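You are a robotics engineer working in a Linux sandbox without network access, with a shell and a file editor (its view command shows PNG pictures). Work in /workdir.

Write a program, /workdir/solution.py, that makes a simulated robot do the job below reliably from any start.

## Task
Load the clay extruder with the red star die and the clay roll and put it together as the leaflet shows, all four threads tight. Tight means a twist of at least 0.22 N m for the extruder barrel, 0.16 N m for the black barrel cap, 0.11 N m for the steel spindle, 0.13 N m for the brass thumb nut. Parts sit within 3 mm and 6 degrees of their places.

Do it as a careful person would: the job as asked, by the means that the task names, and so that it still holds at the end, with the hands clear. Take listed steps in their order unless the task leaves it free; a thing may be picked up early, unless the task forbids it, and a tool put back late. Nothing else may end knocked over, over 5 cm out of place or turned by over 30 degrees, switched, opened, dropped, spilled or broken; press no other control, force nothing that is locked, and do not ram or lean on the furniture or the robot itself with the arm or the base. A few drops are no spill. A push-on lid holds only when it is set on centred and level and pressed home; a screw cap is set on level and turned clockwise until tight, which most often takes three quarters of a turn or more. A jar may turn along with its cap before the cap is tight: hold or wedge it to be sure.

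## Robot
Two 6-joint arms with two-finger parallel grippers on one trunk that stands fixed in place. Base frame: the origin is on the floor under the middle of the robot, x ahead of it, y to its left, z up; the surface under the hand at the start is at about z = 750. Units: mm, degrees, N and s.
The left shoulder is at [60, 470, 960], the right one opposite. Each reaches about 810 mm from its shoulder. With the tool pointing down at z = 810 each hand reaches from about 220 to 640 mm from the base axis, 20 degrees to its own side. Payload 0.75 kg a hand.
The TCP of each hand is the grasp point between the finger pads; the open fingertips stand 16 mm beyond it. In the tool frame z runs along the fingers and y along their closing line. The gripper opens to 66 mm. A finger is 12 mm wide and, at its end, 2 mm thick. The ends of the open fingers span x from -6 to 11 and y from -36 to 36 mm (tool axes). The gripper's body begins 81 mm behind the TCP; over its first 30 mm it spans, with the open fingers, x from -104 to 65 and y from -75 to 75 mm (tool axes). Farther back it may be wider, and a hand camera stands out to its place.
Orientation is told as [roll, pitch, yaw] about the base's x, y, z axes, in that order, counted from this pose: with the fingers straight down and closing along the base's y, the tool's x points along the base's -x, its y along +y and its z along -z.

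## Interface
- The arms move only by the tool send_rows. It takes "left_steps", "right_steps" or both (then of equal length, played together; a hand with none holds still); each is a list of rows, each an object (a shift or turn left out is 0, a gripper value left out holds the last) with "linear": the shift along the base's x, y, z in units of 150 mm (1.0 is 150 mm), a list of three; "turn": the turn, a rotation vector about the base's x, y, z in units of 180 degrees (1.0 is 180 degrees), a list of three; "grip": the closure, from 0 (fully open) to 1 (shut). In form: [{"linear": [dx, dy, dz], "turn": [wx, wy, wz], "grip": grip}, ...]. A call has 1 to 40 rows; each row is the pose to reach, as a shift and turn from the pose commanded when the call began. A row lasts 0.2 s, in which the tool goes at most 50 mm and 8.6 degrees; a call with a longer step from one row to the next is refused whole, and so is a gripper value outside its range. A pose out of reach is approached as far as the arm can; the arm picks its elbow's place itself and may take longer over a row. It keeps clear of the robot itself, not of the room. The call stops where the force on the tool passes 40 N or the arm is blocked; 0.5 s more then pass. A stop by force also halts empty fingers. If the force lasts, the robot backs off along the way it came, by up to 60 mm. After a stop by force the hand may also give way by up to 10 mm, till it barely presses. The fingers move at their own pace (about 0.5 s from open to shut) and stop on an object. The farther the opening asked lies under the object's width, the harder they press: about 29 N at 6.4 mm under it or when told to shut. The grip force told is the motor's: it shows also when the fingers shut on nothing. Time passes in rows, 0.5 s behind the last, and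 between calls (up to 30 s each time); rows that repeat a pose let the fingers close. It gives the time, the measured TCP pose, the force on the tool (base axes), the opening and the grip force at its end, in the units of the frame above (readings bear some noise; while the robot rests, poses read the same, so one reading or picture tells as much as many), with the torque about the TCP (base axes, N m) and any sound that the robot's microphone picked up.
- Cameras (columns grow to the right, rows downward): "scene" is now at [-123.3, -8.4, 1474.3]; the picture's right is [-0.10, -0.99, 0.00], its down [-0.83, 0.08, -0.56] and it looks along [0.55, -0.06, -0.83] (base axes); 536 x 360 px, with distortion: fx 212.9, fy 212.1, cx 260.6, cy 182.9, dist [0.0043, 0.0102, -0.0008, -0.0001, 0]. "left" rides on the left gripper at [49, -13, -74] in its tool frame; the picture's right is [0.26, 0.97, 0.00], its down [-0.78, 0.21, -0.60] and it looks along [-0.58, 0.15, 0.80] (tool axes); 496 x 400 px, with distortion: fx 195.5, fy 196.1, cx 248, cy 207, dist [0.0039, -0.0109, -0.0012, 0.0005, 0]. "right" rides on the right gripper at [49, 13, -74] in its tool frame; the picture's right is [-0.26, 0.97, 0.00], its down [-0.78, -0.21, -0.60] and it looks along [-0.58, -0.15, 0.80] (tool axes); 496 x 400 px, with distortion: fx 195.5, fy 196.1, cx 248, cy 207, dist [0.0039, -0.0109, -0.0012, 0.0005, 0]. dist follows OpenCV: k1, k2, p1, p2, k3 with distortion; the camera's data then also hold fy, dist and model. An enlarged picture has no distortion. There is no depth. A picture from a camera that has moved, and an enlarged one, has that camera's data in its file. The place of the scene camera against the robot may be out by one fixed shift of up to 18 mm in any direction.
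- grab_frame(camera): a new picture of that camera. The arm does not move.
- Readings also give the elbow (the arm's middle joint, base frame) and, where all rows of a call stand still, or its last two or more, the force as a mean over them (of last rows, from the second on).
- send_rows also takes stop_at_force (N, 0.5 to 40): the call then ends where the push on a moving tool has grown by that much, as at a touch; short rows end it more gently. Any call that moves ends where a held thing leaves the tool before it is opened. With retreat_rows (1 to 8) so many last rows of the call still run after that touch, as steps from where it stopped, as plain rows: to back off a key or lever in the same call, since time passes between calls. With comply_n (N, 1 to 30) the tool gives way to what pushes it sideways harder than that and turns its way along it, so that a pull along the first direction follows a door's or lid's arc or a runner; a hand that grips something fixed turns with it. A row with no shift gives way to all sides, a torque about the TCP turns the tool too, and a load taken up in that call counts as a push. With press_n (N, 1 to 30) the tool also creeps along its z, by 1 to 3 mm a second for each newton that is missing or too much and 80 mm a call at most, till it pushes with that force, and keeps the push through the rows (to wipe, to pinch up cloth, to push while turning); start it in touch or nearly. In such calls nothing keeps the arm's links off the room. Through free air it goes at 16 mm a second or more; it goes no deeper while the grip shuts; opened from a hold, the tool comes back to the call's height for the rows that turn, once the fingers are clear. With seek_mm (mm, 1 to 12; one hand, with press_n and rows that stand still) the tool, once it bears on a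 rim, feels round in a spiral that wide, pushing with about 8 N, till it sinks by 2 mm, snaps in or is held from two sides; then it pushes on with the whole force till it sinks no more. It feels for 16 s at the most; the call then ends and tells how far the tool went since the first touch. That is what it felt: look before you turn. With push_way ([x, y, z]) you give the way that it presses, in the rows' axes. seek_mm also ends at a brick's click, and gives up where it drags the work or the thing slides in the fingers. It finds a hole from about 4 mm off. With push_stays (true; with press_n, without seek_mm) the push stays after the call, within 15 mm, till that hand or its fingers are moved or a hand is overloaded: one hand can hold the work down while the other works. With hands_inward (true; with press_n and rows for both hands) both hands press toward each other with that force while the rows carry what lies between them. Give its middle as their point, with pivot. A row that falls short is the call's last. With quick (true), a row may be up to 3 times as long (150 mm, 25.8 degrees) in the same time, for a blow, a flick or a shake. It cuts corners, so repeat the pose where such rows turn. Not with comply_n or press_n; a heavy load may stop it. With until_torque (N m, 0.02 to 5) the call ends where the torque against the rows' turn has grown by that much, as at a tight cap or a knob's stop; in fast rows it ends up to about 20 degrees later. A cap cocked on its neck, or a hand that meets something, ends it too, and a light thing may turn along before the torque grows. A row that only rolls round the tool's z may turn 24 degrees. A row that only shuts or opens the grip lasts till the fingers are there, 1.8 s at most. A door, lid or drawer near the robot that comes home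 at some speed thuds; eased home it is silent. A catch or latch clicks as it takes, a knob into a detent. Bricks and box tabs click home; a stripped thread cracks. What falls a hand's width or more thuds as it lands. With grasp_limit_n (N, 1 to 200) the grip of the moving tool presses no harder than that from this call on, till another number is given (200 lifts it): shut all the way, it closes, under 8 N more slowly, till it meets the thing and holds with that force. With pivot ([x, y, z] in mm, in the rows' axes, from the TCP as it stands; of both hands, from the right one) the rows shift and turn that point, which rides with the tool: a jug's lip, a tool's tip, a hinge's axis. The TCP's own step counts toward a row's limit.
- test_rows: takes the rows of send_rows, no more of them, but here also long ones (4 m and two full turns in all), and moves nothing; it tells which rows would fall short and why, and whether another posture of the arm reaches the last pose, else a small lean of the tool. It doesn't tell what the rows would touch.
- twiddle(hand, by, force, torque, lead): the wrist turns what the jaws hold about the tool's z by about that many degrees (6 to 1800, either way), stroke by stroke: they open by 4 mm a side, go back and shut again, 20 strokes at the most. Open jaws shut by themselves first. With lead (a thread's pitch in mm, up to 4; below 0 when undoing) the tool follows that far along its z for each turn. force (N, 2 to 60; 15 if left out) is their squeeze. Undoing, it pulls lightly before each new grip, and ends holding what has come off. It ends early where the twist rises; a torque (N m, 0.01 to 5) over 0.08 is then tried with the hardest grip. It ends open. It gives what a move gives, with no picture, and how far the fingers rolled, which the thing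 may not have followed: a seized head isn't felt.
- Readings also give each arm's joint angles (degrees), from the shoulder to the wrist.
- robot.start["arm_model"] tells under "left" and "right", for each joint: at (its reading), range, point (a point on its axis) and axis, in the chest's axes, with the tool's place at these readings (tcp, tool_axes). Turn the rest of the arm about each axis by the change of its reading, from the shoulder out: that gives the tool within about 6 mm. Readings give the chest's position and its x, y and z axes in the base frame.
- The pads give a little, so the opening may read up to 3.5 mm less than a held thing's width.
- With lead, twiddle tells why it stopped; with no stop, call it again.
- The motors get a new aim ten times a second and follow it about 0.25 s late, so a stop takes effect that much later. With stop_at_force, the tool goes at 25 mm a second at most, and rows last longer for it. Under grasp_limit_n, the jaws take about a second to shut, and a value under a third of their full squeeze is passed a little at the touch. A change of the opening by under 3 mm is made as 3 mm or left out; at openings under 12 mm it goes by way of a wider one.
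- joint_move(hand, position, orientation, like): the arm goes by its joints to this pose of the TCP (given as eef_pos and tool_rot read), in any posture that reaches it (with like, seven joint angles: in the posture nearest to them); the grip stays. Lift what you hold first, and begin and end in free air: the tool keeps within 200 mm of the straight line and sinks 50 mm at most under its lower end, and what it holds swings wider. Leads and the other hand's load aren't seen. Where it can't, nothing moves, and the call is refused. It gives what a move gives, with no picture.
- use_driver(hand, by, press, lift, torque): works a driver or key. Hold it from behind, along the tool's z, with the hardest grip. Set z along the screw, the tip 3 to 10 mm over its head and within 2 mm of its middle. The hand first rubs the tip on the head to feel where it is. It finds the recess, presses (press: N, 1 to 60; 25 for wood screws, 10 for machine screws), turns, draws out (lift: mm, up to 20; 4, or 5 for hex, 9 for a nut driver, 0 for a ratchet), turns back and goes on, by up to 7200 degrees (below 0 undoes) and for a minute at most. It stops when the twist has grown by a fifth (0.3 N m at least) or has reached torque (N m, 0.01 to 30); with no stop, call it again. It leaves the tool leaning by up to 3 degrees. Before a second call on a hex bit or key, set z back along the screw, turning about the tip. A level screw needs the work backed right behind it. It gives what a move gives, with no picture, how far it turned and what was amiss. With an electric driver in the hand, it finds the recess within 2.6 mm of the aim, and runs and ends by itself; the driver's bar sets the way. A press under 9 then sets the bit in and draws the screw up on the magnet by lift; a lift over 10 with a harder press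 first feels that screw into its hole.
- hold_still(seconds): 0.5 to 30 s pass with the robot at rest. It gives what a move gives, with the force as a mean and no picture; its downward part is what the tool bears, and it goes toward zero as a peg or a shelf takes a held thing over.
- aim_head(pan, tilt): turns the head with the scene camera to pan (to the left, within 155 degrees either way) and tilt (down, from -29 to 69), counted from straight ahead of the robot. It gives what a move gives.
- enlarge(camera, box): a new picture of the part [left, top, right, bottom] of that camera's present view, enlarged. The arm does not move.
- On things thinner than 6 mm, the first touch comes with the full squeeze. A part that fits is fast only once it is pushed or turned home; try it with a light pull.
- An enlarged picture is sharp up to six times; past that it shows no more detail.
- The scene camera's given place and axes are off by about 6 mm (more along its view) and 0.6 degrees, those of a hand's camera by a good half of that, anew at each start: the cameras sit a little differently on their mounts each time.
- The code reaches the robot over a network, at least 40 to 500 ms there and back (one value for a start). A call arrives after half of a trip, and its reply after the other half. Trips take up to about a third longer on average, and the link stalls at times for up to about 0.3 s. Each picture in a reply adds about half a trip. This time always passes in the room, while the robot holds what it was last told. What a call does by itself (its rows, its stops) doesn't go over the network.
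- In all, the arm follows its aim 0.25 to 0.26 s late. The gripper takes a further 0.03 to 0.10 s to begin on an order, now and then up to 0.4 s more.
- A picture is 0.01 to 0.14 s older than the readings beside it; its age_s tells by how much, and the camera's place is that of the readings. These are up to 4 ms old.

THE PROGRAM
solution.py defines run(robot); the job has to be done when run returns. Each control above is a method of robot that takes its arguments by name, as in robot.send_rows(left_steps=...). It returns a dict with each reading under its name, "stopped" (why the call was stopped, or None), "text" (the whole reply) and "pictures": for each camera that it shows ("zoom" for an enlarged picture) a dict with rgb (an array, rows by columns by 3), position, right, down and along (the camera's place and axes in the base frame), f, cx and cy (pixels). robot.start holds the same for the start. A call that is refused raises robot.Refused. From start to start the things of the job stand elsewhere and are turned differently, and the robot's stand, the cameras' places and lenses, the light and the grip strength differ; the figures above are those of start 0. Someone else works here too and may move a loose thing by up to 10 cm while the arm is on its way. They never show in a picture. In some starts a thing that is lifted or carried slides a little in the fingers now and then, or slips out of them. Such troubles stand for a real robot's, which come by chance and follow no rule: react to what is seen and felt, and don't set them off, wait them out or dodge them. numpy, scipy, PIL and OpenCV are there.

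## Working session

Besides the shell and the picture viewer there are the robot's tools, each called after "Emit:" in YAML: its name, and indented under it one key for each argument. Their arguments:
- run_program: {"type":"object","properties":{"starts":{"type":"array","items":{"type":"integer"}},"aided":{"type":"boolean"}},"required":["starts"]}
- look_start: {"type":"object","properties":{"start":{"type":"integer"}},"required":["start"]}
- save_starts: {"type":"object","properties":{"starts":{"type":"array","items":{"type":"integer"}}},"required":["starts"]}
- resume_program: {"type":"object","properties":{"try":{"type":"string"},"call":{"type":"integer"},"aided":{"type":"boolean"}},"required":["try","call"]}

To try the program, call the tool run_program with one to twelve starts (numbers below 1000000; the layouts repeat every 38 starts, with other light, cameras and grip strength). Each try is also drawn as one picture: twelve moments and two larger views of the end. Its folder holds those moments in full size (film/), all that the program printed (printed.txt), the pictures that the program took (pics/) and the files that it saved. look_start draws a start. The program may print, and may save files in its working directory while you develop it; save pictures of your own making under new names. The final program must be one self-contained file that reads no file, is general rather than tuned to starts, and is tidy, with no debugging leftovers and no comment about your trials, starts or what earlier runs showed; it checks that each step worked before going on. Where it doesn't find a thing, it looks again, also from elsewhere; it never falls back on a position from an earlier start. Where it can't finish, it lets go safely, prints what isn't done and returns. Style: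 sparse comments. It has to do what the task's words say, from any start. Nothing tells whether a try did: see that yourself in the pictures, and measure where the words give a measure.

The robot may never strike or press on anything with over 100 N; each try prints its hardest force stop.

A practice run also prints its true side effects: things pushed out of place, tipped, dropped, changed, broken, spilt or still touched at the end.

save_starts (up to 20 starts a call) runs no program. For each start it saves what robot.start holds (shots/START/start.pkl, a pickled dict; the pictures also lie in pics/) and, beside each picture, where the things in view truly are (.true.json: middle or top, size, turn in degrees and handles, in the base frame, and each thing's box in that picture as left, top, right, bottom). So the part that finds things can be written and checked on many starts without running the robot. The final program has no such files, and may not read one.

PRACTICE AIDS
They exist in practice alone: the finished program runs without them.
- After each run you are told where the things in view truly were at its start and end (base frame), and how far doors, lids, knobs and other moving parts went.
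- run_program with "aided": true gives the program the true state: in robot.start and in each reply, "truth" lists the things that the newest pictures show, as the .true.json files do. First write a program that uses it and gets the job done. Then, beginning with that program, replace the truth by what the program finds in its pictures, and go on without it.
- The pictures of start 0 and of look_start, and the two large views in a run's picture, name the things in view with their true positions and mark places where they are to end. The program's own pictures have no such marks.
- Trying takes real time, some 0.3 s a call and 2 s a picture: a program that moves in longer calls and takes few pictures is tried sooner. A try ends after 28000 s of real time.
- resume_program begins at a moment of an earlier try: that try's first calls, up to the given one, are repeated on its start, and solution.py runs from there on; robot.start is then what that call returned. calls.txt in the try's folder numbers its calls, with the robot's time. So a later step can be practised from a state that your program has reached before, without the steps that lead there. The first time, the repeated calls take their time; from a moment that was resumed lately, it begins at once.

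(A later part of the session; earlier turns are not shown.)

```bash
cd /workdir/dev; cat src/80_job.py
```

```text
# ---------------------------------------------------------------- the job

class Step:
    """Heights are those of the part's foot over the stand's: where it enters, is let go and ends.

    Fingers that come within `rim` of the axis land on the host. `slips` long strokes finish a slow-rising thread."""

    def __init__(self, kind, host, focus, entry, rest, seat, turns=0, torque=0.0, twists=(), slips=0, rim=0.0):
        self.kind, self.host, self.focus, self.rim = kind, host, block_corners(*focus), rim
        self.entry, self.rest, self.seat = entry, rest, seat
        self.turns, self.torque, self.twists, self.slips = turns, torque, twists, slips
        self.period = 90 if kind is HANDLE else kind.period


LEANS = (0, -15, 15, -28, -40, -52, -62, -75, -90)
STEPS = [Step(DIE, STAND, (-22, 22, -22, 22, 0, 19), 74, 66, 66, rim=23),
         Step(BARREL, DIE, (-20, 20, -20, 20, 65, 93), 84, 68, 62.2, 3, 0.22, grips(52, 13, 7, LEANS)),
         Step(CLAY, BARREL, (-15, 15, -15, 15, 50, 57), 154, 115, 84, rim=23),
         Step(PISTON, BARREL, (-15, 15, -15, 15, 10, 25), 154, 141.5, 140),
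         Step(CAP, BARREL, (-25, 25, -25, 25, 18, 41), 154, 149, 143, 3, 0.16, grips(48, 18, 9, LEANS)),
         Step(SPINDLE, CAP, (-16, 16, -16, 16, 36, 73), 183, 170.6, 164.6, 4, 0.11, grips(30, 43, 8, LEANS)),
         Step(HANDLE, SPINDLE, (-56, 56, -12, 12, 0, 13), 236.5, 213.5, 213.5),
         Step(NUT, SPINDLE, (-14, 14, -14, 14, 0, 14), 236.5, 231, 225, 6, 0.13, grips(27, 9, 5, LEANS), 3),
         Step(SLIDE, STAND, (-56, 56, -28, 28, 0, 17), 21, 12, 12)]
FOCUS = {STAND: block_corners(-35, 35, -30, 30, 55, 76), **{step.kind: step.focus for step in STEPS}}
STANDING = (0.2, 0.2, 2.5, 4, 4, 0.5)
RAILS = block_corners(-62, 62, -62, 62, 0, 22)
SLIDE_END = pose((0, -15, 0), (0, 0, 90))
SLIDE_WAYS = (((-80, 28), (-80, 8), (-45, 8), (-12, 8), (0, 0)), ((-98, 28), (-98, 15), (-45, 15), (6, 9), (0, 0)))


def groping(count, height):
    """Moves (x, y, z, twist) for a part caught at that height: a hop to the next spot of a spiral, and a rub there."""
    x, y = 1.05 * np.sqrt(count - 1) * np.array([np.cos(2.4 * count), np.sin(2.4 * count)])
    hop = [(x, y, height + z, 0) for z in (4, 4, 2, 0, -2)] if count > 1 else []
    turns = np.linspace(0, 2 * np.pi, 17)[1:]
    sway = 2.5 * np.sqrt(np.abs(np.sin(turns / 2)))
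    z, twist = max(height - 4.5, -4), min(3 + count, 6)
    return hop + [(x + r * np.cos(1.5 * a), y + r * np.sin(1.5 * a), z, twist * np.sin(2 * a))
                  for r, a in zip(sway, turns)]


class Job(Hands):
    def __init__(self, robot):
        super().__init__(robot)
        self.square = self.to_turn = 0.0
        self.tried, self.unseen = [], []

    def goal(self, kind, height):
        return self.room.places[STAND] @ shift(z=height) @ (SLIDE_END if kind is SLIDE else spin(2, self.square))

    def turned(self, tools, angle, centre=None):
        centre = self.room.places[STAND][:3, 3] if centre is None else centre
        return pose(centre) @ spin(2, angle) @ pose(-centre) @ tools

    # ------------------------------------------------------------ planning

    def placings(self, arm, grip, step):
        """How the arm can bring a part in this grip to its place, or None."""
        solids = self.room.obstacles(arm, [step.kind], parked=True)
        places = self.goal(step.kind, step.rest) @ spin(2, np.arange(0, 360, step.period or 6))
        tools = places @ grip.tool
        if step.kind is SLIDE:
            paths = np.array([[T @ shift(x, 0, z) @ grip.tool for x, z in way] for T, way in zip(places, SLIDE_WAYS)])
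            return self.stance(arm, grip, np.concatenate([paths, raised_by(tools, 8, 30)[:, None]], 1), solids, (0, 5))
        paths = np.stack([shift(z=step.entry - step.rest + 18) @ tools, tools, raised_by(tools, 20, 40)], 1)
        twisting = awkwardness(arm.postures(self.turned(tools, -45))).min(-1) if step.turns else 0.0
        return self.stance(arm, grip, paths, solids, 0.5 * np.minimum(twisting, 4))

    def ways_to_pick(self, place, choices):
        """(cost, stance) for each of the choices (cost, arm, grip) that can take a thing there, best first."""
        ways = [(cost, self.pickings(arm, grip, place)) for cost, arm, grip in choices]
        return sorted([(cost + stance.cost, stance) for cost, stance in ways if stance], key=first)

    def plan(self, step):
        """How to take the part, if at all, and where to put it down first if it cannot go straight to its place."""
        kind, place = step.kind, self.room.places[step.kind]
        anyhow = [(grip.cost + self.tried.count((arm, grip)), arm, grip) for arm in self.arms for grip in kind.grips]
        placings = [(cost, self.placings(arm, grip, step)) for cost, arm, grip in anyhow if grip not in kind.spare]
        finals = sorted([(cost + 2 * s.cost, s.arm, s.grip) for cost, s in placings if s], key=first)
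        if not finals:
            raise Trouble(f"neither hand can put the {kind.name} in its place")
        best = min([(cost, stance, None) for cost, stance in self.ways_to_pick(place, finals)],
                   key=first, default=(np.inf, None, None))
        firsts = self.ways_to_pick(place, anyhow)[:8] if best[0] > finals[0][0] + 9 else []
        for extra, between in self.restings(kind) if firsts else ():
            downs = self.ways_to_pick(between, [(cost + extra + 4, s.arm, s.grip) for cost, s in firsts])
            if downs and downs[0][0] + finals[0][0] + 1 < best[0]:
                cost, down = downs[0]
                nexts = self.ways_to_pick(between, finals[:14])
                cost += nexts[0][0] if nexts else 60
                if cost < best[0]:
                    best = (cost, next(s for _, s in firsts if (s.arm, s.grip) == (down.arm, down.grip)), down)
        note("plan", kind, best[0], finals[0][0], *((best[1].arm.name, best[1].grip.pitch, best[1].grip.tool[:3, 3]) if best[1] else ()), best[2] and best[2].tools[-1][:3, 3])
        return best[1:]

    def strokes(self, step):
        """The arm and grip with the longest easy stroke: a stance whose poses run clockwise."""
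        best = None
        for arm, grip in itertools.product(self.arms, step.twists):
            solids = self.room.obstacles(arm, [step.kind], parked=True)
            tools = self.goal(step.kind, step.seat) @ spin(2, -np.arange(0, 360, 5)) @ grip.tool
            high = shift(z=step.rest - step.seat) @ tools
            postures = [arm.postures(T).swapaxes(0, 1) for T in (tools, high, raised_by(high, 20, 40))]
            for q, upper, away in zip(*postures):
                cost = np.maximum.reduce([awkwardness(q), awkwardness(upper), awkwardness(away)])
                cost[~(np.abs(np.roll(q, -1, 0) - q).max(1) < 14)] = np.inf
                good = np.isfinite(cost)
                if good.any():
                    cost[good] += np.where(self.room.arm_gaps(arm, q[good], grip.opening, solids) > 0.5, 0, np.inf)
                for count in (25, 19, 15, 11, 8, 6):
                    runs = (np.arange(72)[:, None] + np.arange(count)) % 72
                    total = cost[runs].max(1) + grip.cost / 2 + 45 / count + self.tried.count((arm, grip))
                    if total.min() < (np.inf if best is None else best.cost):
                        run = runs[total.argmin()]
                        best = Stance(arm, grip, total.min(), tools[run], q[run])
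        if best is None:
            raise Trouble(f"neither hand can turn the {step.kind.name}")
        note("strokes", best.arm.name, best.grip.pitch, best.cost, 5 * len(best.tools) - 5, best.joints[0], best.joints[-1])
        return best

    # ------------------------------------------------------------ looking at the assembly

    def find_axis(self, arm, kind, near):
        """Looks at a part of the assembly and moves the whole to where that is seen."""
        self.viewpoint(arm, kind, FOCUS[kind], near)
        place, middle = self.room.places[kind], FOCUS[kind].mean(0)
        support, seen = self.look(arm, kind, [place], 7, FOCUS[kind]).find(kind.shape, [place], 7, STANDING)
        if support < 0.45:
            raise Trouble(f"the {kind.name} is not where it should be")
        self.move_assembly(shift(*(carry(seen, middle) - carry(place, middle))[:2]))

    def find_rails(self, arm, near):
        """Fits the stand's foot, and makes sure at which end of the rails the stop is."""
        self.viewpoint(arm, STAND, RAILS, near)
        stand = self.room.places[STAND]
        look = self.look(arm, STAND, [stand], 9, RAILS)
        support, seen = look.find(STAND.shape, [stand @ spin(2, yaw) for yaw in (0, -2, 2, -4, 4)], 7, STANDING)
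        if support < 0.45:
            raise Trouble("the stand's rails are not to be seen")
        self.move_assembly(seen @ inv(stand))
        if self.perched is None and faces_back(look.view, look.screens, seen):
            self.room.places[STAND] = seen @ spin(2, 180)
            raise Trouble("the stand faces the other way")

    def find_square(self, arm):
        """Sees how the spindle's square is turned."""
        look = self.look(arm, SPINDLE, [self.room.places[SPINDLE]], 2, SQUARE.corners)
        _, place = look.fit(SPINDLE.shape, self.room.places[SPINDLE], (0.2, 0.2, 0.2, 1, 1, 1), (1.5, 0.8, 0.45))
        fits = [look.fit(SQUARE, place @ spin(2, yaw), (0.1, 0.1, 8, 0.6, 0.6, 0.6), (1, 0.6, 0.4, 0.25, 0.25))
                for yaw in range(0, 90, 6)]
        support, seen = max(fits, key=first)
        note("square", support, wrap(heading((inv(self.goal(SPINDLE, 0)) @ seen)[:3, 0]), 90), heading(seen[:3, 0]), truth(self, SPINDLE))
        if support > 0.6:
            self.square += wrap(heading((inv(self.goal(SPINDLE, 0)) @ seen)[:3, 0]), 90)

    def find_slide(self):
        """(support, pose) of the slide near the rails, by what it hides of the stand and the board."""
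        place = self.room.places[STAND]
        look = self.look(self.head, STAND, [place], 25, RAILS)
        look.screens = self.room.things([STAND, SLIDE])
        view, stand = look.view, look.find(STAND.shape, [place], 5, STANDING)[1]
        points = carry(stand, plane_grid((70, 115), 1.0, 13.0)).reshape(-1, 3)
        on_board = (np.abs(carry(inv(self.board.frame), points)[:, :2]) < BOARD_HALF - 12).all(1)
        points = points[on_board & in_sight(view, points, look.screens + [(STAND.shape, stand)])]
        pale = view.sample(view.project(points)[None], paints(view.rgb, self.board.colour(view))["pale"])[0]

        def covered(T):
            return pale[SLIDE.shape.hides(carry(inv(T), points), carry(inv(T), view.eye), -0.6)]

        def merit(T):
            """What the picture leaves open goes by where the slide was pushed to."""
            return np.sum(covered(T) - 0.4) - 4 * min(SLIDE.distance(T, home), 10)

        seen = home = stand @ shift(z=12) @ SLIDE_END
        along, aside = [shift(x) for x in range(-45, 10)], [shift(y=y) for y in range(-8, 9)]
        turns, finely = spin(2, np.arange(-12, 12.1, 1.5)), [shift(x / 2) for x in range(-8, 9)]
        for moves in (along, turns, aside, turns, aside, finely):
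            seen = max((seen @ move for move in moves), key=merit)
        return covered(seen).sum() / max(len(covered(seen)), 500), place @ inv(stand) @ seen

    def hues(self, view, T):
        """The log ratios red/green and green/blue over a patch round this pose, by the scene camera."""
        return true_tones(view.sample(view.project(carry(T, plane_grid((9, 9), 1.0, 0.0)))), self.board.wood)[1:]

    def seen_in_place(self, step):
        """(support, pose) of a part on the assembly by the scene camera; clay and piston are told by colour alone."""
        kind, goal = step.kind, self.goal(step.kind, step.seat)
        if kind is SLIDE:
            return self.find_slide()
        if kind in (CLAY, PISTON):
            barrel = self.room.places[BARREL]
            red, yellow = self.hues(self.look(self.head, BARREL, [barrel], 0).view, barrel @ shift(z=92))
            return np.mean((yellow > red / 5.5) & (yellow < red) if kind is CLAY else yellow >= red), goal
        goal = self.room.places[kind] if kind in self.built else goal
        turns = range(0, kind.period or 1, 5)
        guesses = [goal @ pose((0, 0, z), (0, 0, yaw)) for z in (0, -2, 2, 4, 6, 8, 10, 12) for yaw in turns]
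        look = self.look(self.head, kind, guesses, 5)
        support, seen = look.find(kind.shape, guesses, 1.5, (0.5, 0.5, 3, 0.7, 0.7, 2))
        if kind is DIE:
            support *= np.mean(self.hues(look.view, seen @ shift(z=18))[0] > 0.15)
        return support, seen

    def check_not_fallen(self, kind, found, least=0.6):
        """A part that should be in its place but is more clearly found elsewhere is loose again."""
        note("fallen?", kind, found[0], least)
        if found[0] > least:
            self.built.remove(kind)
            self.room.places[kind] = found[1]
            raise Trouble(f"the {kind.name} did not stay in its place")

    def inspect(self, step):
        """Checks that a part which the hand has left is in its place."""
        kind = step.kind
        self.survey()
        support, seen = self.seen_in_place(step)
        off = inv(self.goal(kind, step.seat)) @ seen
        note("inspect", kind, support, off[:3, 3], heading(off[:, 0]), truth(self, kind))
        askew = kind is SLIDE and (not -2.2 < off[0, 3] < 4 or abs(off[1, 3]) > 3.5 or abs(heading(off[:, 0])) > 6)
        if support < 0.5:
            self.check_not_fallen(kind, self.seek(kind))
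            self.unseen.append(kind)
        elif askew or off[2, 3] > {DIE: 5.5, HANDLE: 6.5}.get(kind, np.inf):
            self.built.remove(kind)
            self.room.places[kind], self.perched = seen, kind if off[0, 3] > -38 else None
            raise Trouble(f"the {kind.name} is not seated")

    def take_stock(self, step):
        """After a mishap the part may have fallen off its place, or into it."""
        kind, survey = step.kind, self.survey()
        if kind in self.built:
            support = self.seen_in_place(step)[0]
            found = self.seek(kind) if support < 0.6 else survey.find(kind)
            self.check_not_fallen(kind, found, min(support + 0.1, 0.6) if step.turns else 0.6)
        elif kind is not self.perched and survey.scores.get(kind, 0.0) < 0.6:
            support, seen = self.seen_in_place(step)
            note("in place?", kind, support)
            if support > 0.66:
                self.count_in(step, seen if kind is HANDLE else self.goal(kind, step.seat))

    def count_in(self, step, place):
        self.built.append(step.kind)
        self.room.places[step.kind] = place @ shift(z=step.seat - (inv(self.room.places[STAND]) @ place)[2, 3])
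        self.to_turn = 360.0 * step.turns

    # ------------------------------------------------------------ putting in

    def placing(self, arm, grip, step):
        stance = self.placings(arm, grip, step)
        if stance is None:
            raise Trouble(f"the {step.kind.name} cannot be put in place as it is held")
        return stance

    def fetch(self, step):
        """Takes the part in a grip in which it can go in, by way of the board if need be; gives the arm."""
        kind = step.kind
        for _ in range(4):
            score = self.survey().scores.get(kind, 0.0)
            if kind is not self.perched and score < (0.55 if len(self.tried) > 1 else 0.3):
                score, place = self.seek(kind)
                if score < 0.35:
                    raise Trouble(f"the {kind.name} is nowhere to be seen")
                self.room.places[kind] = place
            taking, down = self.plan(step)
            if taking is None:
                self.scrape_clear(kind)
                continue
            self.tried.append((taking.arm, taking.grip))
            if down is None and kind is SLIDE:
                self.make_way(taking.arm)
                self.find_rails(taking.arm, self.placing(taking.arm, taking.grip, step).joints[0])
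            self.pick(taking)
            if down is None:
                return taking.arm
            self.put_down(down)
        raise Trouble(f"no good grip on the {kind.name} was found")

    def bring(self, arm, step):
        """Takes the held part to just before its place; gives the tool's poses on the way in."""
        if step.kind is not SLIDE:
            self.find_axis(arm, step.host, self.placing(arm, arm.held, step).joints[0])
        if step.kind is HANDLE:
            self.find_square(arm)
        stance = self.placing(arm, arm.held, step)
        note("placing", stance.cost, stance.joints[1])
        self.go(arm, stance.joints[0])
        self.check_hold(arm)
        return stance.tools[:-1] @ inv(stance.grip.tool) @ arm.held.tool

    def insert(self, arm, tool, depth):
        """Lowers the held part by `depth` to the tool's pose, groping where it catches; gives that pose as felt."""
        foot = inv(arm.held.tool)[:3, 3]

        def off():
            return carry(arm.tool, foot) - carry(tool, foot)

        for above, stride in ((8, 6), (4, 3)):
            if off()[2] > depth + above + 1:
                arm.line(nudged(tool, (0, 0, depth + above)), stride)
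        arm.settle(nudged(tool, (0, 0, depth + 2.5)), 0.9, foot)
        note("over", off(), turn_between(tool, arm.tool))
        catches, lowest = 0, off()[2]
        home, inside = min(depth / 4, 3), 4 if arm.held.kind is HANDLE else max(depth - 5, 4)
        while lowest > 1.2 and catches < (1 if lowest < home else 2 if lowest < 2.5 else 4 if lowest < inside else 14):
            if catches:
                moves = groping(catches, lowest)
            else:
                moves = [(0, 0, z, 0) for z in np.linspace(lowest, max(lowest - 7, -3), 4)[1:]]
            arm.trace([nudged(tool, move[:3], move[3] * UP, carry(tool, foot)) for move in moves])
            note("down", catches, off(), turn_between(tool, arm.tool), arm.reading("force"))
            if off()[2] > max(lowest - 1.5, 1.2):
                catches += 1
                continue
            lowest = off()[2]
            if catches:
                tool = nudged(tool, off() * [0.8, 0.8, 0], turn_between(tool, arm.tool) * UP, carry(tool, foot))
            catches = 0
        return tool

    @staticmethod
    def let_settle(arm):
        """Opens the fingers for a moment, so that the part lies flat on what is under it."""
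        arm.relax()
        arm.follow([arm.width + 7, 0])
        if not arm.held.fits(arm.width):
            raise Trouble(f"the fingers lost the {arm.held.kind.name}")

    def draw_out(self, arm, way):
        for T in way[:-1][1::-1]:
            arm.line(T, 8)
            if norm((T - arm.tool)[:3, 3]) > 14:
                self.abandon(arm, "does not come out again")

    def push_slide(self, arm, way):
        """Takes the slide in just over the rails, sets it down and pushes it to the stop midway between them."""
        stand, foot = self.room.places[STAND], inv(arm.held.tool)[:3, 3]
        aside, onward = stand[:3, 0], stand[:3, 1]
        for number, T in enumerate(way[1:4]):
            arm.line(T, 7)
            if norm((T - arm.tool)[:2, 3]) > 10:
                self.draw_out(arm, way)
                raise Trouble("the slide catches on its way in")
            if number < 2:
                arm.settle(T, 1.8, foot, 0.5)
        lift = way[3][2, 3] - way[4][2, 3]
        tool = self.insert(arm, nudged(way[3], -lift * UP), lift - 3.5)
        self.let_settle(arm)
        reached = steer = 0.0
        for pushed in range(0, 38, 4):
            shares = np.r_[np.linspace(0, 1, 9)[1:], 1]
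            sways = steer + 1.5 * np.sin(2 * np.pi * shares) * (pushed < 8)
            arm.trace([nudged(tool, (pushed + 4 * share) * onward + sway * aside - 2 * UP)
                       for share, sway in zip(shares, sways)])
            before, reached = reached, (arm.tool - tool)[:3, 3] @ onward
            steer = np.clip(steer - 0.9 * (inv(stand) @ arm.carried)[0, 3], -3.5, 3.5)
            note("slide", pushed + 4, reached, (inv(self.room.places[STAND]) @ arm.carried)[:3, 3], arm.reading("force"), truth(self, SLIDE))
            if pushed and reached < before + 1.5 and (reached < pushed - 9 or norm(arm.reading("force")) > 24):
                break
        arm.trace(2 * [nudged(tool, (reached + 5.5) * onward + steer * aside - UP)])
        return way[-1]

    def is_in(self, arm, step, goal, depth):
        """Whether the part in the fingers has gone far enough to be let go."""
        if not arm.held.fits(arm.width):
            self.abandon(arm, "has slid in the fingers")
        if step.kind is not SLIDE:
            self.measure_hold(arm, 0.22 if step.kind is PISTON else 0.1)
        off = inv(goal) @ arm.carried
        tilt = angle_between(off[:3, 2], UP)
        note("rest", off[:3, 3], tilt, truth(self, step.kind))
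        if step.kind is SLIDE and abs(off[0, 3]) > 10:
            return False
        return off[2, 3] < np.clip(0.48 * depth, 3.5, 6) and tilt < 11

    def put_in(self, arm, step):
        kind = step.kind
        for _ in range(3):
            way, depth = self.bring(arm, step), step.entry - step.rest
            fingers = carry(arm.held.tool, hand_points(arm.width)[0])
            short = depth - fingers[norm(fingers[:, :2]) < step.rim, 2].min(initial=depth)
            note("short", short)
            if kind is SLIDE:
                tool = self.push_slide(arm, way)
            else:
                tool = self.insert(arm, shift(z=short) @ way[-1], depth - short)
                arm.relax()
            goal = tool @ inv(arm.held.tool)
            if self.is_in(arm, step, goal, depth - short):
                break
            self.draw_out(arm, way)
        else:
            raise Trouble(f"the {kind.name} does not go in")
        width, middle = arm.width + 9 if kind is PISTON else arm.held.opening, carry(arm.carried, kind.shape.middle)
        arm.held = None
        self.count_in(step, goal)
        if step.turns:
            self.room.places[kind] = goal
            self.start_thread(arm, middle)
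        elif kind is SLIDE:
            arm.grip(width)
        self.let_go(arm, width)

    # ------------------------------------------------------------ screwing

    def swing_path(self, arm, q, tool, start, end, centre=None):
        """Postures for the tool turned about the assembly's axis, as far as the arm can follow."""
        path = []
        for T in self.turned(tool, np.linspace(start, end, int(abs(end - start) / 7.6) + 2)[1:], centre):
            last, q = q, arm.posture_near(T, q)
            if not (np.isfinite(awkwardness(q)) and np.abs(q - last).max() < 30):
                break
            path.append(q)
        return path or [arm.joints]

    def start_thread(self, arm, centre):
        """Turns the part a little in the grip that brought it, as far as there is room."""
        before = arm.tool
        path = [arm.joints] + self.swing_path(arm, arm.joints, shift(z=-2) @ before, 0, -75, centre)
        gaps = self.room.arm_gaps(arm, path, arm.width + 16, self.room.obstacles(arm, self.built))
        arm.follow(path[:np.r_[gaps < min(gaps[0] - 1, 4), True].argmax()])
        self.to_turn += turn_between(before, arm.tool)[2]

    def thread_height(self, step):
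        return step.seat + (step.rest - step.seat) * max(self.to_turn, 0) / (360 * step.turns)

    def turns_due(self, step, span, slip, felt):
        """Long strokes while the thread is known to run free, then short ones till the twist is felt."""
        while self.to_turn > -25 or not self.tight(step, felt):
            if self.to_turn < -500:
                self.to_turn = 0.0
                raise Trouble(f"the {step.kind.name} does not get tight")
            yield min(self.to_turn - 20, span) if self.to_turn > 40 and felt[-1] < step.torque else 10.0
        yield from step.slips * [min(span, slip)]

    def screw(self, step):
        kind, stance = step.kind, self.strokes(step)
        arm, grip, span = stance.arm, stance.grip, 5.0 * (len(stance.tools) - 1)
        self.tried.append((arm, grip))
        self.make_way(arm)
        arm.grip(grip.opening)
        start = inv(self.goal(kind, step.seat)) @ stance.tools[0]
        self.room.places[kind] = self.goal(kind, self.thread_height(step))
        self.find_axis(arm, kind, stance.joints[0])
        tool = self.room.places[kind] @ start
        self.go(arm, arm.line_path(raised_by(tool, 20, 40), stance.joints[0], 99)[-1])
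        arm.line(raised_by(tool, 3, 3), 8)
        arm.settle(tool, 2.0, upright=0.6)
        angle, lift, felt, free = 0.0, 0.0, [0.0, 0.0], 3 * [arm.IDLE_TORQUE]
        for turn in self.turns_due(step, span, min(25 + 0.6 * abs(grip.pitch), 50), felt):
            path = []
            if angle == 0 or angle + turn > span:
                tool = self.goal(kind, self.thread_height(step) + lift) @ start
                path = self.swing_path(arm, arm.joints, tool, -angle, 0)
                path, angle = [grip.opening] + path + path[-1:] + [0], 0.0
            q = path[-2] if path else arm.joints
            turning = self.swing_path(arm, q, shift(z=-1.5) @ tool, -angle, -angle - turn)
            arm.follow(path + turning + 2 * turning[-1:])
            if not grip.fits(arm.width):
                raise Trouble(f"the {kind.name} is not between the fingers")
            angle, self.to_turn = angle + turn, self.to_turn - turn
            off = (arm.tool - self.turned(self.goal(kind, self.thread_height(step)) @ start, -angle))[:3, 3]
            if path:
                lift = np.clip(lift - 0.4 * off[2], -5, 5)
            if turn > 40 and self.to_turn > 0:  # fingers that grip short of the axis push the stand on
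                closing = arm.tool[:3, 1]
                self.move_assembly(shift(*max(off @ closing - 2, 0) * closing[:2]))
            if self.to_turn < -25 and norm(off[:2]) > 10:
                break  # so tight that the stand goes along
            torque = arm.reading("ft_torque")[2]
            felt.append(torque - np.median(free))
            if felt[-1] < 0.4 * step.torque + 0.03 and self.to_turn > 0:
                free.append(torque)
            note("stroke", self.to_turn, arm.width, torque, felt[-1], off, truth(self, kind, arm.name) if self.to_turn < 25 else "")
        note("free", np.median(free))
        arm.grip(grip.opening)
        self.let_go(arm, grip.opening)
        self.to_turn, self.room.places[kind] = 0.0, self.goal(kind, step.seat)
        if kind is SPINDLE:
            self.find_axis(arm, kind, arm.joints)
            self.find_square(arm)

    def tight(self, step, felt):
        """Whether the last torques, less the arm's own friction, show a tight thread. They ebb before they are read."""
        needed = step.torque
        return (felt[-1] > 2 * needed + 0.15 or (len(felt) > 5 and np.mean(felt[-4:]) > needed + 0.04)
                or (len(felt) > 12 and np.mean(felt[-10:]) > 0.6 * needed and max(felt[-10:]) > needed + 0.03)
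                or (self.to_turn < -300 and np.mean(felt[-25:]) > 0.35 * needed))

    def finish(self, step):
        """Does a step, anew after each mishap."""
        def attempt(again):
            if again:
                self.free_hands()
                self.take_stock(step)
            if step.kind not in self.built:
                self.put_in(self.fetch(step), step)
            if step.turns:
                self.screw(step)
            self.inspect(step)

        self.tried, self.blanks = [], []
        retrying(attempt, range(9))


def run(robot):
    job, to_do = Job(robot), list(STEPS)
    try:
        job.get_ready()
        while to_do:
            job.finish(to_do[0])
            del to_do[0]
        if job.unseen:
            print(f"All steps were made, but not seen in place: {', '.join(kind.name for kind in job.unseen)}.")
        else:
            print("The extruder is loaded and put together.")
    except Trouble as trouble:
        print(f"Stopped, because {trouble}. Not done: {', '.join(step.kind.name for step in to_do)}.")
    if job.room is not None:
        with contextlib.suppress(Trouble):
            job.free_hands()
```

```bash
cd /workdir/dev; cat src/70_hands.py
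```

```text
# ---------------------------------------------------------------- looking, reaching and gripping

RETREATS = ((20, 45, 0), (35, 30, 0), (45, 0, 0), (5, 50, 0), (25, 15, 0), (10, 20, 50), (5, 0, 70), (0, 30, 0),
            (15, 0, 0))
LIFTS = ((50, 0, 0), (45, 20, 0), (30, 0, 0), (25, 35, 0), (12, 0, 100))


def awkwardness(q):
    """What a posture costs; infinite where the arm cannot hold it."""
    with np.errstate(invalid="ignore", divide="ignore"):
        cost = (np.abs(q[..., 3]) / 120 + np.abs(q[..., 5]) / 240 + 25 / np.abs(q[..., 4]) + 20 / (q[..., 2] - 12)
                + 0.22 * np.maximum(39 - q[..., 2], 0) + 2 * ~within_limits(q, 9))
        return np.where(within_limits(q) & (np.abs(q[..., 4]) > 7) & (q[..., 2] > 23), cost, np.inf)


def nearest_turn(tools, T):
    return tools[np.einsum("nij,ij->n", tools[:, :3, :3], T[:3, :3]).argmax()]


def raised_by(tools, height, back=0.0):
    """Tool poses drawn back along the fingers and lifted within the plane between them."""
    closing = tools[..., :3, 1]
    moved = tools.copy()
    moved[..., :3, 3] += height * unit(UP - closing * closing[..., 2:]) - back * tools[..., :3, 2]
    return moved


def sided_nut(view, place):
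    """The nut's pose, or that turned over: its hole is chamfered at the foot, and its thread takes from there only."""
    eye = carry(inv(place), view.eye) - NUT.shape.middle
    facing, away = [place, place @ pose((0, 0, 13), (0, 180, 0))][::1 if eye[2] > 0 else -1]
    rim, face = (tones(view.sample(view.project(carry(facing, circle(r, 13, 48)[None, :, :3]))))[0] for r in (4.3, 5.9))
    note("chamfer", np.abs(rim - face).mean(), eye)
    return place if abs(eye[2]) < 0.25 * norm(eye) else away if np.abs(rim - face).mean() > 0.125 else facing


class Stance:
    """Tool poses that an arm can take one after the other, with the postures for them."""

    def __init__(self, arm, grip, cost, tools, joints):
        self.arm, self.grip, self.cost, self.tools, self.joints = arm, grip, cost, tools, joints


class Hands:
    """What both arms do with the things in the room."""

    def __init__(self, robot):
        self.link = Link(robot)
        self.head = Head(self.link)
        self.arms = Arm(self.link, "left"), Arm(self.link, "right")
        self.board = self.room = self.taken = self.perched = None
        self.built, self.sighted, self.blanks = [], {}, []

    # ------------------------------------------------------------ getting ready

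    def get_ready(self):
        retrying(self.start, (50, 56, 44, 50))

    def start(self, tilt):
        for arm in self.arms:
            if self.room is None:
                arm.swing(arm.home)
            else:
                self.park(arm)
        self.link.call("aim_head", pan=0, tilt=tilt)
        self.head.correction = np.eye(4)
        self.board = Board(self.head)
        self.room, self.built = Room(self.board.frame, self.arms), []
        self.survey(self.board.tiles)
        for arm in self.arms:
            self.calibrate(arm)
            self.park(arm)

    def over_board(self, arm, reach, swing, z, tilt=0, lean=0, roll=0):
        """Takes the hand over the board if it can get there."""
        swing += (arm.side * -self.board.frame[1, 3]) / 12
        out = pose(shoulder(arm.side) * [1, 1, 0], (0, 0, -arm.side * swing))
        turn = spin(1, tilt) @ spin(0, arm.side * lean) @ TOOL_DOWN @ spin(2, arm.side * roll)
        q = np.clip(arm.postures(out @ shift(reach, 0, z) @ turn)[0], JOINT_LOW + 8, JOINT_HIGH - 8)
        free = np.isfinite(q).all() and self.room.arm_gaps(arm, q, arm.width, self.room.obstacles(arm))[0] > 14
        if free:
            self.go(arm, q)
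            arm.rest()
        return free

    def calibrate(self, arm):
        """The hand's camera finds itself over the board from many postures."""
        arm.sightings = []
        for lookout in ((400, 35, 950, 0, 0, 0), (480, 50, 940, -25, 0, 70), (430, 25, 930, 10, 15, -80),
                        (500, 45, 960, 0, -15, 150), (620, 55, 940, -40, 0, -150), (520, 30, 920, -15, 25, 30),
                        (450, 55, 930, -10, -25, -40), (500, 45, 915, 0, 0, -130), (600, 50, 930, -40, -10, 110),
                        (560, 45, 950, -55, 0, 175), (540, 35, 940, -35, 0, 0), (470, 45, 950, -20, 10, -10)):
            if self.over_board(arm, *lookout):
                found = self.board.locate(arm.wide(), len(arm.sightings) < 3)
                note("cal", arm.name, None if found is None else np.r_[turn_between(arm.camera_now(), found[0]), found[0][:3, 3] - arm.camera_now()[:3, 3]])
                if found is not None:
                    arm.learn(*found)
        if len(arm.sightings) < 5:
            raise Trouble(f"the {arm.name} camera cannot find itself over the board")

    # ------------------------------------------------------------ finding things

    def surveyor(self, tiles):
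        view = top_view(tiles, self.board.frame)
        return Survey(self.room, view, self.board.colour(view))

    def move_assembly(self, change):
        for kind in self.built:
            self.room.places[kind] = change @ self.room.places[kind]

    def survey(self, tiles=None):
        """Finds the stand and the loose things with the scene camera."""
        if tiles is None:
            self.make_way(self.head)
            tiles = self.board.tiles_of(self.head)
        survey, places = self.surveyor(tiles), self.room.places
        if not self.built:
            survey.find_leaflet()
            score, stand = survey.find(STAND)
            note("survey", STAND, score, stand)
            if score < 0.4:
                raise Trouble("the stand is not to be seen")
            places[STAND], self.built = stand @ spin(2, 180 * faces_back(survey.view, [], stand)), [STAND]
        else:
            survey.screens += [(kind.shape, places[kind]) for kind in self.built[1:]]
            score, stand = survey.judge(STAND, places[STAND])
            del survey.screens[len(self.room.fixed):]
            if score < 0.45:
                score, stand = survey.find(STAND)
            note("survey", STAND, score, stand)
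            if score > 0.4:
                moved = inv(places[STAND]) @ stand
                moved = shift(*moved[:2, 3]) @ spin(2, wrap(heading(moved[:, 0]), 180))
                self.move_assembly(places[STAND] @ moved @ inv(places[STAND]))
        kept = {kind: T for kind, T in places.items() if kind in self.built or kind is self.perched}
        for kind, T in kept.items():
            survey.explain(kind.shape, T)
        found = survey.find_all([kind for kind in LOOSE if kind not in kept], 0.3)
        for kind, T in self.sighted.items():
            if kind in found and kind.distance(T, found[kind]) < 20:
                found[kind] = T
        self.room.places = {**kept, **found}
        return survey

    def seek(self, kind):
        """(score, pose) of a thing sought all over the table and on the stand, at last through the hands' cameras."""
        best = (0.0, None)
        for camera, swing in [(self.head, None)] + list(itertools.product(self.arms, (55, 25))):
            if best[0] > 0.6:
                break
            known = self.room.things([kind, STAND]) + self.blanks
            if swing is not None:
                self.make_way(camera)
                if not self.over_board(camera, 390, swing, 1040, -12):
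                    continue
                known += finger_screens(camera.tool, camera.width)
            survey = self.surveyor(self.board.tiles_of(camera, wide=True))
            survey.screens.append((STAND.shape, self.room.places[STAND]))
            for shape, T in known:
                survey.explain(shape, T)
            best = max(best, survey.find(kind), key=first)
            note("seek", kind, best[0])
        return best

    def screens(self, arm, but=(), tool=None):
        tool = arm.tool if tool is None else tool
        solids = finger_screens(tool, arm.width) + self.room.things(but)
        if arm.held is not None and arm.held.kind not in but:
            solids.append((arm.held.kind.shape, tool @ inv(arm.held.tool)))
        return solids

    def look(self, camera, kind, places, span, focus=None):
        """An enlarged picture that takes in a thing, or a part of it, within span of these places."""
        points = np.concatenate([carry(T, kind.shape.corners if focus is None else focus) for T in places])
        points = np.concatenate([points + span * way for way in np.r_[np.eye(3), -np.eye(3)[:2]]])
        if camera is self.head:
            return Look(camera.close_up(points) or camera.wide(), self.room.things([kind]))
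        camera.rest()
        view, screens = camera.close_up(points) or camera.wide(), self.screens(camera, [kind])
        if camera.held is not None and camera.held.kind is kind:
            return Look(view, screens, view.pose[:3, 2], camera.tool[:3, :3])
        return Look(view, screens)

    def viewpoint(self, arm, kind, focus, near):
        """Goes to a posture close to the given one from which the hand's camera sees that part of the thing."""
        T = self.room.places[kind]
        middle = carry(T, focus.mean(0))
        edges = kind.shape.edges[:, :3]
        edges = carry(T, edges[((edges >= focus.min(0)) & (edges <= focus.max(0))).all(1)][::3])
        facing = heading(arm.tool_at(near)[:3, 2] + 0.1 * unit(middle - shoulder(arm.side)))
        tools = []
        for turn, down, aside, low, distance in itertools.product(
                (0, -25, 25), (25, 40, 55), (0, -30, 30), (0, 15, 28), (105, 140, 190)):
            sight = spin(2, facing + turn)[:3, :3] @ spin(1, down)[:3, 0]
            level = spin(2, facing + turn + aside) @ spin(1, down - low - 53) @ TOOL_DOWN
            tools.append(pose(middle - sight * distance - level[:3, :3] @ arm.mount[:3, 3]) @ level)
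        tools = np.array(tools)
        q = arm.postures(tools)
        cost = awkwardness(q) + np.nan_to_num(np.abs(q - near) @ [2, 2, 2, 1, 1, 1]) / 100
        cost += norm(tools[:, :3, 3] - middle)[:, None] / 60
        solids, lens, best = self.room.obstacles(arm), copy.copy(arm.lens), (np.inf, None)
        for index in zip(*np.unravel_index(np.argsort(cost, axis=None), cost.shape)):
            if cost[index] >= best[0]:
                break
            tool = tools[index[0]]
            lens.pose = tool @ arm.mount
            if lens.margin(lens.project(middle)) < 45:
                continue
            total = cost[index] + 8 * (1 - in_sight(lens, edges, self.screens(arm, [kind], tool)).mean())
            if total < best[0] and self.room.arm_gaps(arm, q[index], arm.width, solids, arm.load())[0] > 8:
                total += 0 if self.room.passable(arm, near, q[index], [near, q[index]], 10) else 4
                best = min(best, (total, q[index]), key=first)
        if best[1] is None:
            raise Trouble(f"no place from which to look at the {kind.name}")
        arm.trail.append(near)
        self.go(arm, best[1])

    def refit(self, look, kind, place):
        """(support, pose) of a thing thought to lie there; where it fits badly, other ways of lying are tried."""
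        shape, middle = kind.shape, carry(place, kind.shape.middle)
        flat = self.room.edge_near(middle, shape.radius + 5) is None and kind is not self.perched
        tilt = 0.3 if flat and abs(place[2, 2]) > 0.99 else 5
        yaws = (0,) if kind.upright(place) else (0, -3, 3, -6, 6, -10, 10)
        guesses = [nudged(place, turn=(0, 0, yaw), about=middle) for yaw in yaws]
        best = look.find(shape, guesses, 12, (tilt, tilt, 4, 5, 5, 0.8 if flat else 3))
        propped = [kind.resting(tilt) for tilt in range(12, 180, 13)]
        for rests, tips, enough, least in ((kind.rests, (-9, 8, 16, 25, 35, 46), 0.85, 0.6), (propped, (), 0.55, 0.7)):
            if best[0] < enough and kind is not self.perched:
                guesses = kind.lyings(middle, rests)
                guesses += self.room.tipped(guesses, middle, shape.radius + 5, tips)
                guesses = [shift(z=-self.room.clearance(shape, T)[0]) @ T for T in guesses]
                other = look.find(shape, guesses, 15, (5, 5, 5, 5, 5, 1 if flat else 2))
                best = other if other[0] > max(best[0] + 0.1, least) else best
        return best

    def sight(self, arm, kind):
        """Finds a loose thing anew with the hand's camera; tells whether it is where it was thought to be."""
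        place, rival = self.room.places.pop(kind), LOOKALIKES.get(kind)
        self.sighted.pop(kind, None)
        look = self.look(arm, kind, [place], 14)
        support, seen = self.refit(look, kind, place)
        if rival is not None and rival not in self.built:
            rival_support, rival_seen = self.refit(look, rival, place)
            if rival_support > max(support + 0.04, 0.6):
                if rival in self.room.places:
                    self.room.places[kind] = self.room.places[rival]
                self.room.places[rival] = self.sighted[rival] = rival_seen
                raise Trouble(f"that is the {rival.name}, not the {kind.name}")
        if support < 0.5:
            self.perched = None
            self.blanks.append((kind.shape, place))
            raise Trouble(f"the {kind.name} is not where it was")
        self.room.places[kind] = self.sighted[kind] = seen = sided_nut(look.view, seen) if kind is NUT else seen
        return kind.distance(seen, place) < 8 and angle_between(seen[:3, 2], place[:3, 2]) < 5

    # ------------------------------------------------------------ moving

    def stance(self, arm, grip, paths, solids, extra=0.0):
        """The best of these paths of tool poses, or None."""
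        q = np.moveaxis(arm.postures(paths), 2, 1)
        cost = awkwardness(q).max(-1) + np.reshape(extra, (-1, 1))
        with np.errstate(invalid="ignore"):
            cost += 1.2 * (np.abs(q[:, :, 0, 3] - arm.joints[3]) > 120)
            cost[~(np.abs(np.diff(q, axis=2)).max((2, 3)) < 55)] = np.inf
        best = None
        for index in zip(*np.unravel_index(np.argsort(cost, axis=None), cost.shape)):
            if cost[index] >= (np.inf if best is None else best.cost):
                break
            gap = self.room.arm_gaps(arm, q[index], grip.opening, solids).min()
            total = cost[index] + 0.5 * max(3 - gap, 0) + 3 * max(-gap, 0)
            if gap > (-6 if grip is arm.held else -3) and (best is None or total < best.cost):
                best = Stance(arm, grip, total, paths[index[0]], q[index])
        return best

    def go(self, arm, q):
        for stop in self.room.route(arm, q):
            arm.trail.append(arm.joints)
            arm.swing(stop)

    def park(self, arm):
        if not arm.parked:
            self.go(arm, arm.home)

    def make_way(self, camera):
        for arm in self.arms:
            if arm is not camera:
                self.park(arm)

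    def back_off(self, arm, moves):
        """Draws the hand away by the freest of the moves (up, back, level back); tells how far it fell short."""
        solids, tool, ways = self.room.obstacles(arm), arm.tool, []
        for rank, (height, back, level) in enumerate(moves):
            raised = raised_by(tool, height, back)
            try:
                path = arm.line_path(raised, arm.joints, 8)
                path += arm.line_path(nudged(raised, -level * unit(tool[:3, 2] * [1, 1, 0])), path[-1], 8)
            except Trouble:
                continue
            gaps = self.room.arm_gaps(arm, path, arm.width, solids, arm.load())
            crowding = -2 * min(gaps.min(), 0) - 0.8 * min(gaps[-1], 12)
            ways.append((rank / 2 + crowding + min(awkwardness(np.array(path)).max(), 20) / 2, path))
        if not ways:
            return 0.0
        path = min(ways, key=first)[1]
        arm.follow(path)
        return norm((arm.tool_at(path[-1]) - arm.tool)[:3, 3])

    # ------------------------------------------------------------ taking and leaving

    def pickings(self, arm, grip, place):
        """How the arm can come to this grip on a thing at that place, or None."""
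        kind = grip.kind
        tools = place @ kind.turns @ grip.tool
        paths = np.stack([raised_by(tools, 20, 40), raised_by(tools, 12), tools], 1)
        solids = self.room.obstacles(arm, [kind], parked=True) + [(kind.shape, place)]
        return self.stance(arm, grip, paths, solids, angle_between(tools[:, :3, 2], -UP) / 60)

    def pick(self, stance):
        arm, grip, kind = stance.arm, stance.grip, stance.grip.kind
        self.make_way(arm)
        arm.grip(grip.opening)
        self.go(arm, stance.joints[0])
        for _ in range(2):
            if self.sight(arm, kind):
                break
            stance = self.pickings(arm, grip, self.room.places[kind])
            if stance is None:
                raise Trouble(f"the {kind.name} needs another grip")
            self.go(arm, stance.joints[0])
        turns = spin(2, np.arange(0, 360, kind.period or 1))
        tool = nearest_turn(self.sighted.pop(kind) @ turns @ grip.tool, stance.tools[-1])
        above = 6 if kind is SLIDE and kind is self.perched else 12
        arm.line(raised_by(tool, 1.5 * above))
        arm.settle(raised_by(tool, above), 1.5)
        arm.line(raised_by(tool, 2), 5)
        arm.settle(tool, 1.2, upright=0.6)
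        self.perched = None
        arm.grip(0, grasp_limit_n=kind.squeeze)
        note("shut", arm.width, arm.reading("gripper_force"))
        if not -6 < arm.width - grip.width < 2.5:
            raise Trouble(f"the fingers missed the {kind.name}")
        arm.held, self.taken = grip.measured(arm.tool, tool @ inv(grip.tool)), stance
        del self.room.places[kind]
        self.lift(arm)
        self.check_hold(arm)

    def scrape_clear(self, kind):
        """Draws a thing away from an edge under which it lies too close for a finger."""
        corners, ways = carry(self.room.places[kind], kind.shape.corners), []
        edge = self.room.edge_near(corners.mean(0), kind.shape.radius)
        beyond = np.zeros(1) if edge is None else carry(inv(edge), corners)[:, 0]
        for arm, blade in itertools.product(self.arms, BLADES if beyond.min() < 11 and beyond.mean() > 0 else ()):
            paths = [[edge @ shift(x, 0, z) @ turn @ blade.tool for x, z in ((-14, 30), (-14, 2), (10, 2))]
                     for turn in spin(2, np.arange(0, 360, 30))]
            ways.append(self.stance(arm, blade, np.array(paths), self.room.obstacles(arm, [kind], True), blade.cost))
        if not any(ways):
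            raise Trouble(f"neither hand can take the {kind.name}")
        stance = min(filter(None, ways), key=lambda way: way.cost)
        arm, tool = stance.arm, stance.tools[1]
        self.make_way(arm)
        arm.grip(0)
        self.go(arm, stance.joints[0])
        arm.settle(nudged(tool, 4 * UP), 1.5, upright=0.6)
        stroke = [(0, 0), (0, -3), (0, -6), *((x, -6) for x in range(0, 25, 2)), (24, -6), (19, 5), (14, 20), (14, 35)]
        arm.trace([nudged(tool, x * edge[:3, 0] + z * UP) for x, z in stroke])
        arm.grip(Arm.OPEN)
        self.sighted.pop(kind, None)

    def lift(self, arm):
        short = self.back_off(arm, LIFTS)
        note("lift", short)
        if short > 18:
            self.abandon(arm, "does not come free")

    def measure_hold(self, arm, doubt=0.1):
        """Sees how the thing sits in the fingers; tells whether it could. A large slip has to be seen more clearly."""
        kind, best = arm.held.kind, (0.0, None)
        slight = [(angle, 0) for angle in (0, -4, 4, -9, 9)]
        large = [*itertools.product((0, -4, 4), (0, -4, 4, -8, 8)), *itertools.product(range(-60, 61, 5), [0])]
        for slips, span, handicap in ((slight, 5, 0.0), (large, 14, doubt)):
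            if best[0] < 0.8:
                along, closing, pads = arm.camera_now()[:3, 2], arm.tool[:3, 1], arm.tool[:3, 3]
                guesses = [nudged(arm.carried, depth * along, angle * closing, pads) for angle, depth in slips]
                look = self.look(arm, kind, guesses, span)
                support, place = look.find(kind.shape, guesses, span, (2.5, 5, 2.5, 2.5, 1.2, 2.5))
                best = max(best, (support - handicap, arm.held.measured(arm.tool, place)), key=first)
        if best[0] > 0.52:
            arm.held = best[1]
        return best[0] > 0.52

    def check_hold(self, arm):
        """The slide is seen end on, where edges behind it can feign a slip: that has to show from two places."""
        arm.rest()
        before = arm.held
        if not (before.fits(arm.width) and self.measure_hold(arm)):
            raise Trouble(f"the {before.kind.name} is not in the fingers as it should be")
        if before.kind is SLIDE and before.slip(arm.held) > 6:
            slipped, arm.held = arm.held, before
            self.back_off(arm, LIFTS[2:4])
            arm.held = min(arm.held, slipped, key=before.slip) if self.measure_hold(arm) else slipped
            note("slip?", before.slip(slipped), before.slip(arm.held))

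    def let_go(self, arm, width):
        arm.relax()
        if arm.held is not None:
            self.room.places[arm.held.kind] = arm.carried
        arm.grip(width, grasp_limit_n=200)
        arm.held = None
        self.back_off(arm, RETREATS)

    def abandon(self, arm, reason):
        """Leaves the held thing where it is, rather than drag on what it is caught in."""
        grip = arm.held
        self.let_go(arm, grip.opening)
        raise Trouble(f"the {grip.kind.name} {reason}")

    def restings(self, kind):
        """(cost, pose) for the ways in which a thing can rest at free spots that are handy for both arms."""
        spots = carry(self.board.frame, plane_grid(BOARD_HALF - 35, 25.0, 12.0).reshape(-1, 3))
        room = self.room.gaps(spots[:, None], kind.shape.radius, self.room.fixed + self.room.things([kind]), 120.0)
        reach = np.maximum(*(norm((spots - shoulder(arm.side))[:, :2]) for arm in self.arms))
        cost = np.where(room > 5, reach - 3 * np.minimum(room, 45), np.inf)
        for _ in range(7):
            if np.isfinite(cost).any():
                spot = spots[cost.argmin()]
                cost[norm(spots - spot) < 60] = np.inf
                for rank, rest in enumerate(kind.firm_rests):
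                    for yaw in [0] if kind.upright(rest) else range(0, kind.period or 360, 30):
                        yield 2.0 * rank, pose(spot - [0, 0, 12], (0, 0, yaw)) @ rest

    def put_down(self, stance):
        """Makes up for a slip in the fingers, unless that would take the hand into something."""
        arm, planned, kind = stance.arm, stance.tools[-1], stance.grip.kind
        self.go(arm, arm.posture_near(nudged(planned, (0, 0, 35)), stance.joints[-1]))
        self.measure_hold(arm)
        turns = spin(2, np.arange(0, 360, kind.period or 1))
        tool = nearest_turn(planned @ inv(stance.grip.tool) @ turns @ arm.held.tool, planned)
        q = arm.posture_near(tool, stance.joints[-1])
        if np.isnan(q).any() or self.room.arm_gaps(arm, q, arm.width, self.room.obstacles(arm))[0] < -8:
            tool = nudged(planned, -min(self.room.clearance(kind.shape, planned @ inv(arm.held.tool))[0], 0) * UP)
            note("put down as planned", tool[2, 3] - planned[2, 3])
        arm.line(nudged(tool, (0, 0, 12)), 8)
        arm.settle(nudged(tool, (0, 0, 8)), 2.0)
        for depth in (1.5, 2.5, 4):
            arm.line(nudged(tool, (0, 0, -depth)), 3)
            if arm.tool[2, 3] < tool[2, 3] + 1:
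                break
        self.let_go(arm, stance.grip.opening)

    def lay_aside(self, arm):
        self.lift(arm)
        ways = [(cost, self.pickings(arm, arm.held, place)) for cost, place in self.restings(arm.held.kind)]
        self.put_down(min([(cost + s.cost, s) for cost, s in ways if s], key=first, default=(0, self.taken))[1])

    def free_hand(self, arm, tries):
        """Puts down what is still held, unless it is stuck, and draws the hand back."""
        for _ in range(2):
            if arm.held is not None:
                arm.rest()
                if arm.width < 4:
                    arm.held = None
                else:
                    with contextlib.suppress(Trouble):
                        self.lay_aside(arm)
        if arm.held is not None or (tries < 3 and not arm.parked):
            self.let_go(arm, min(arm.width + 16, Arm.OPEN))
        self.park(arm)

    def free_hands(self):
        for arm in self.arms:
            retrying(functools.partial(self.free_hand, arm), range(5))
```

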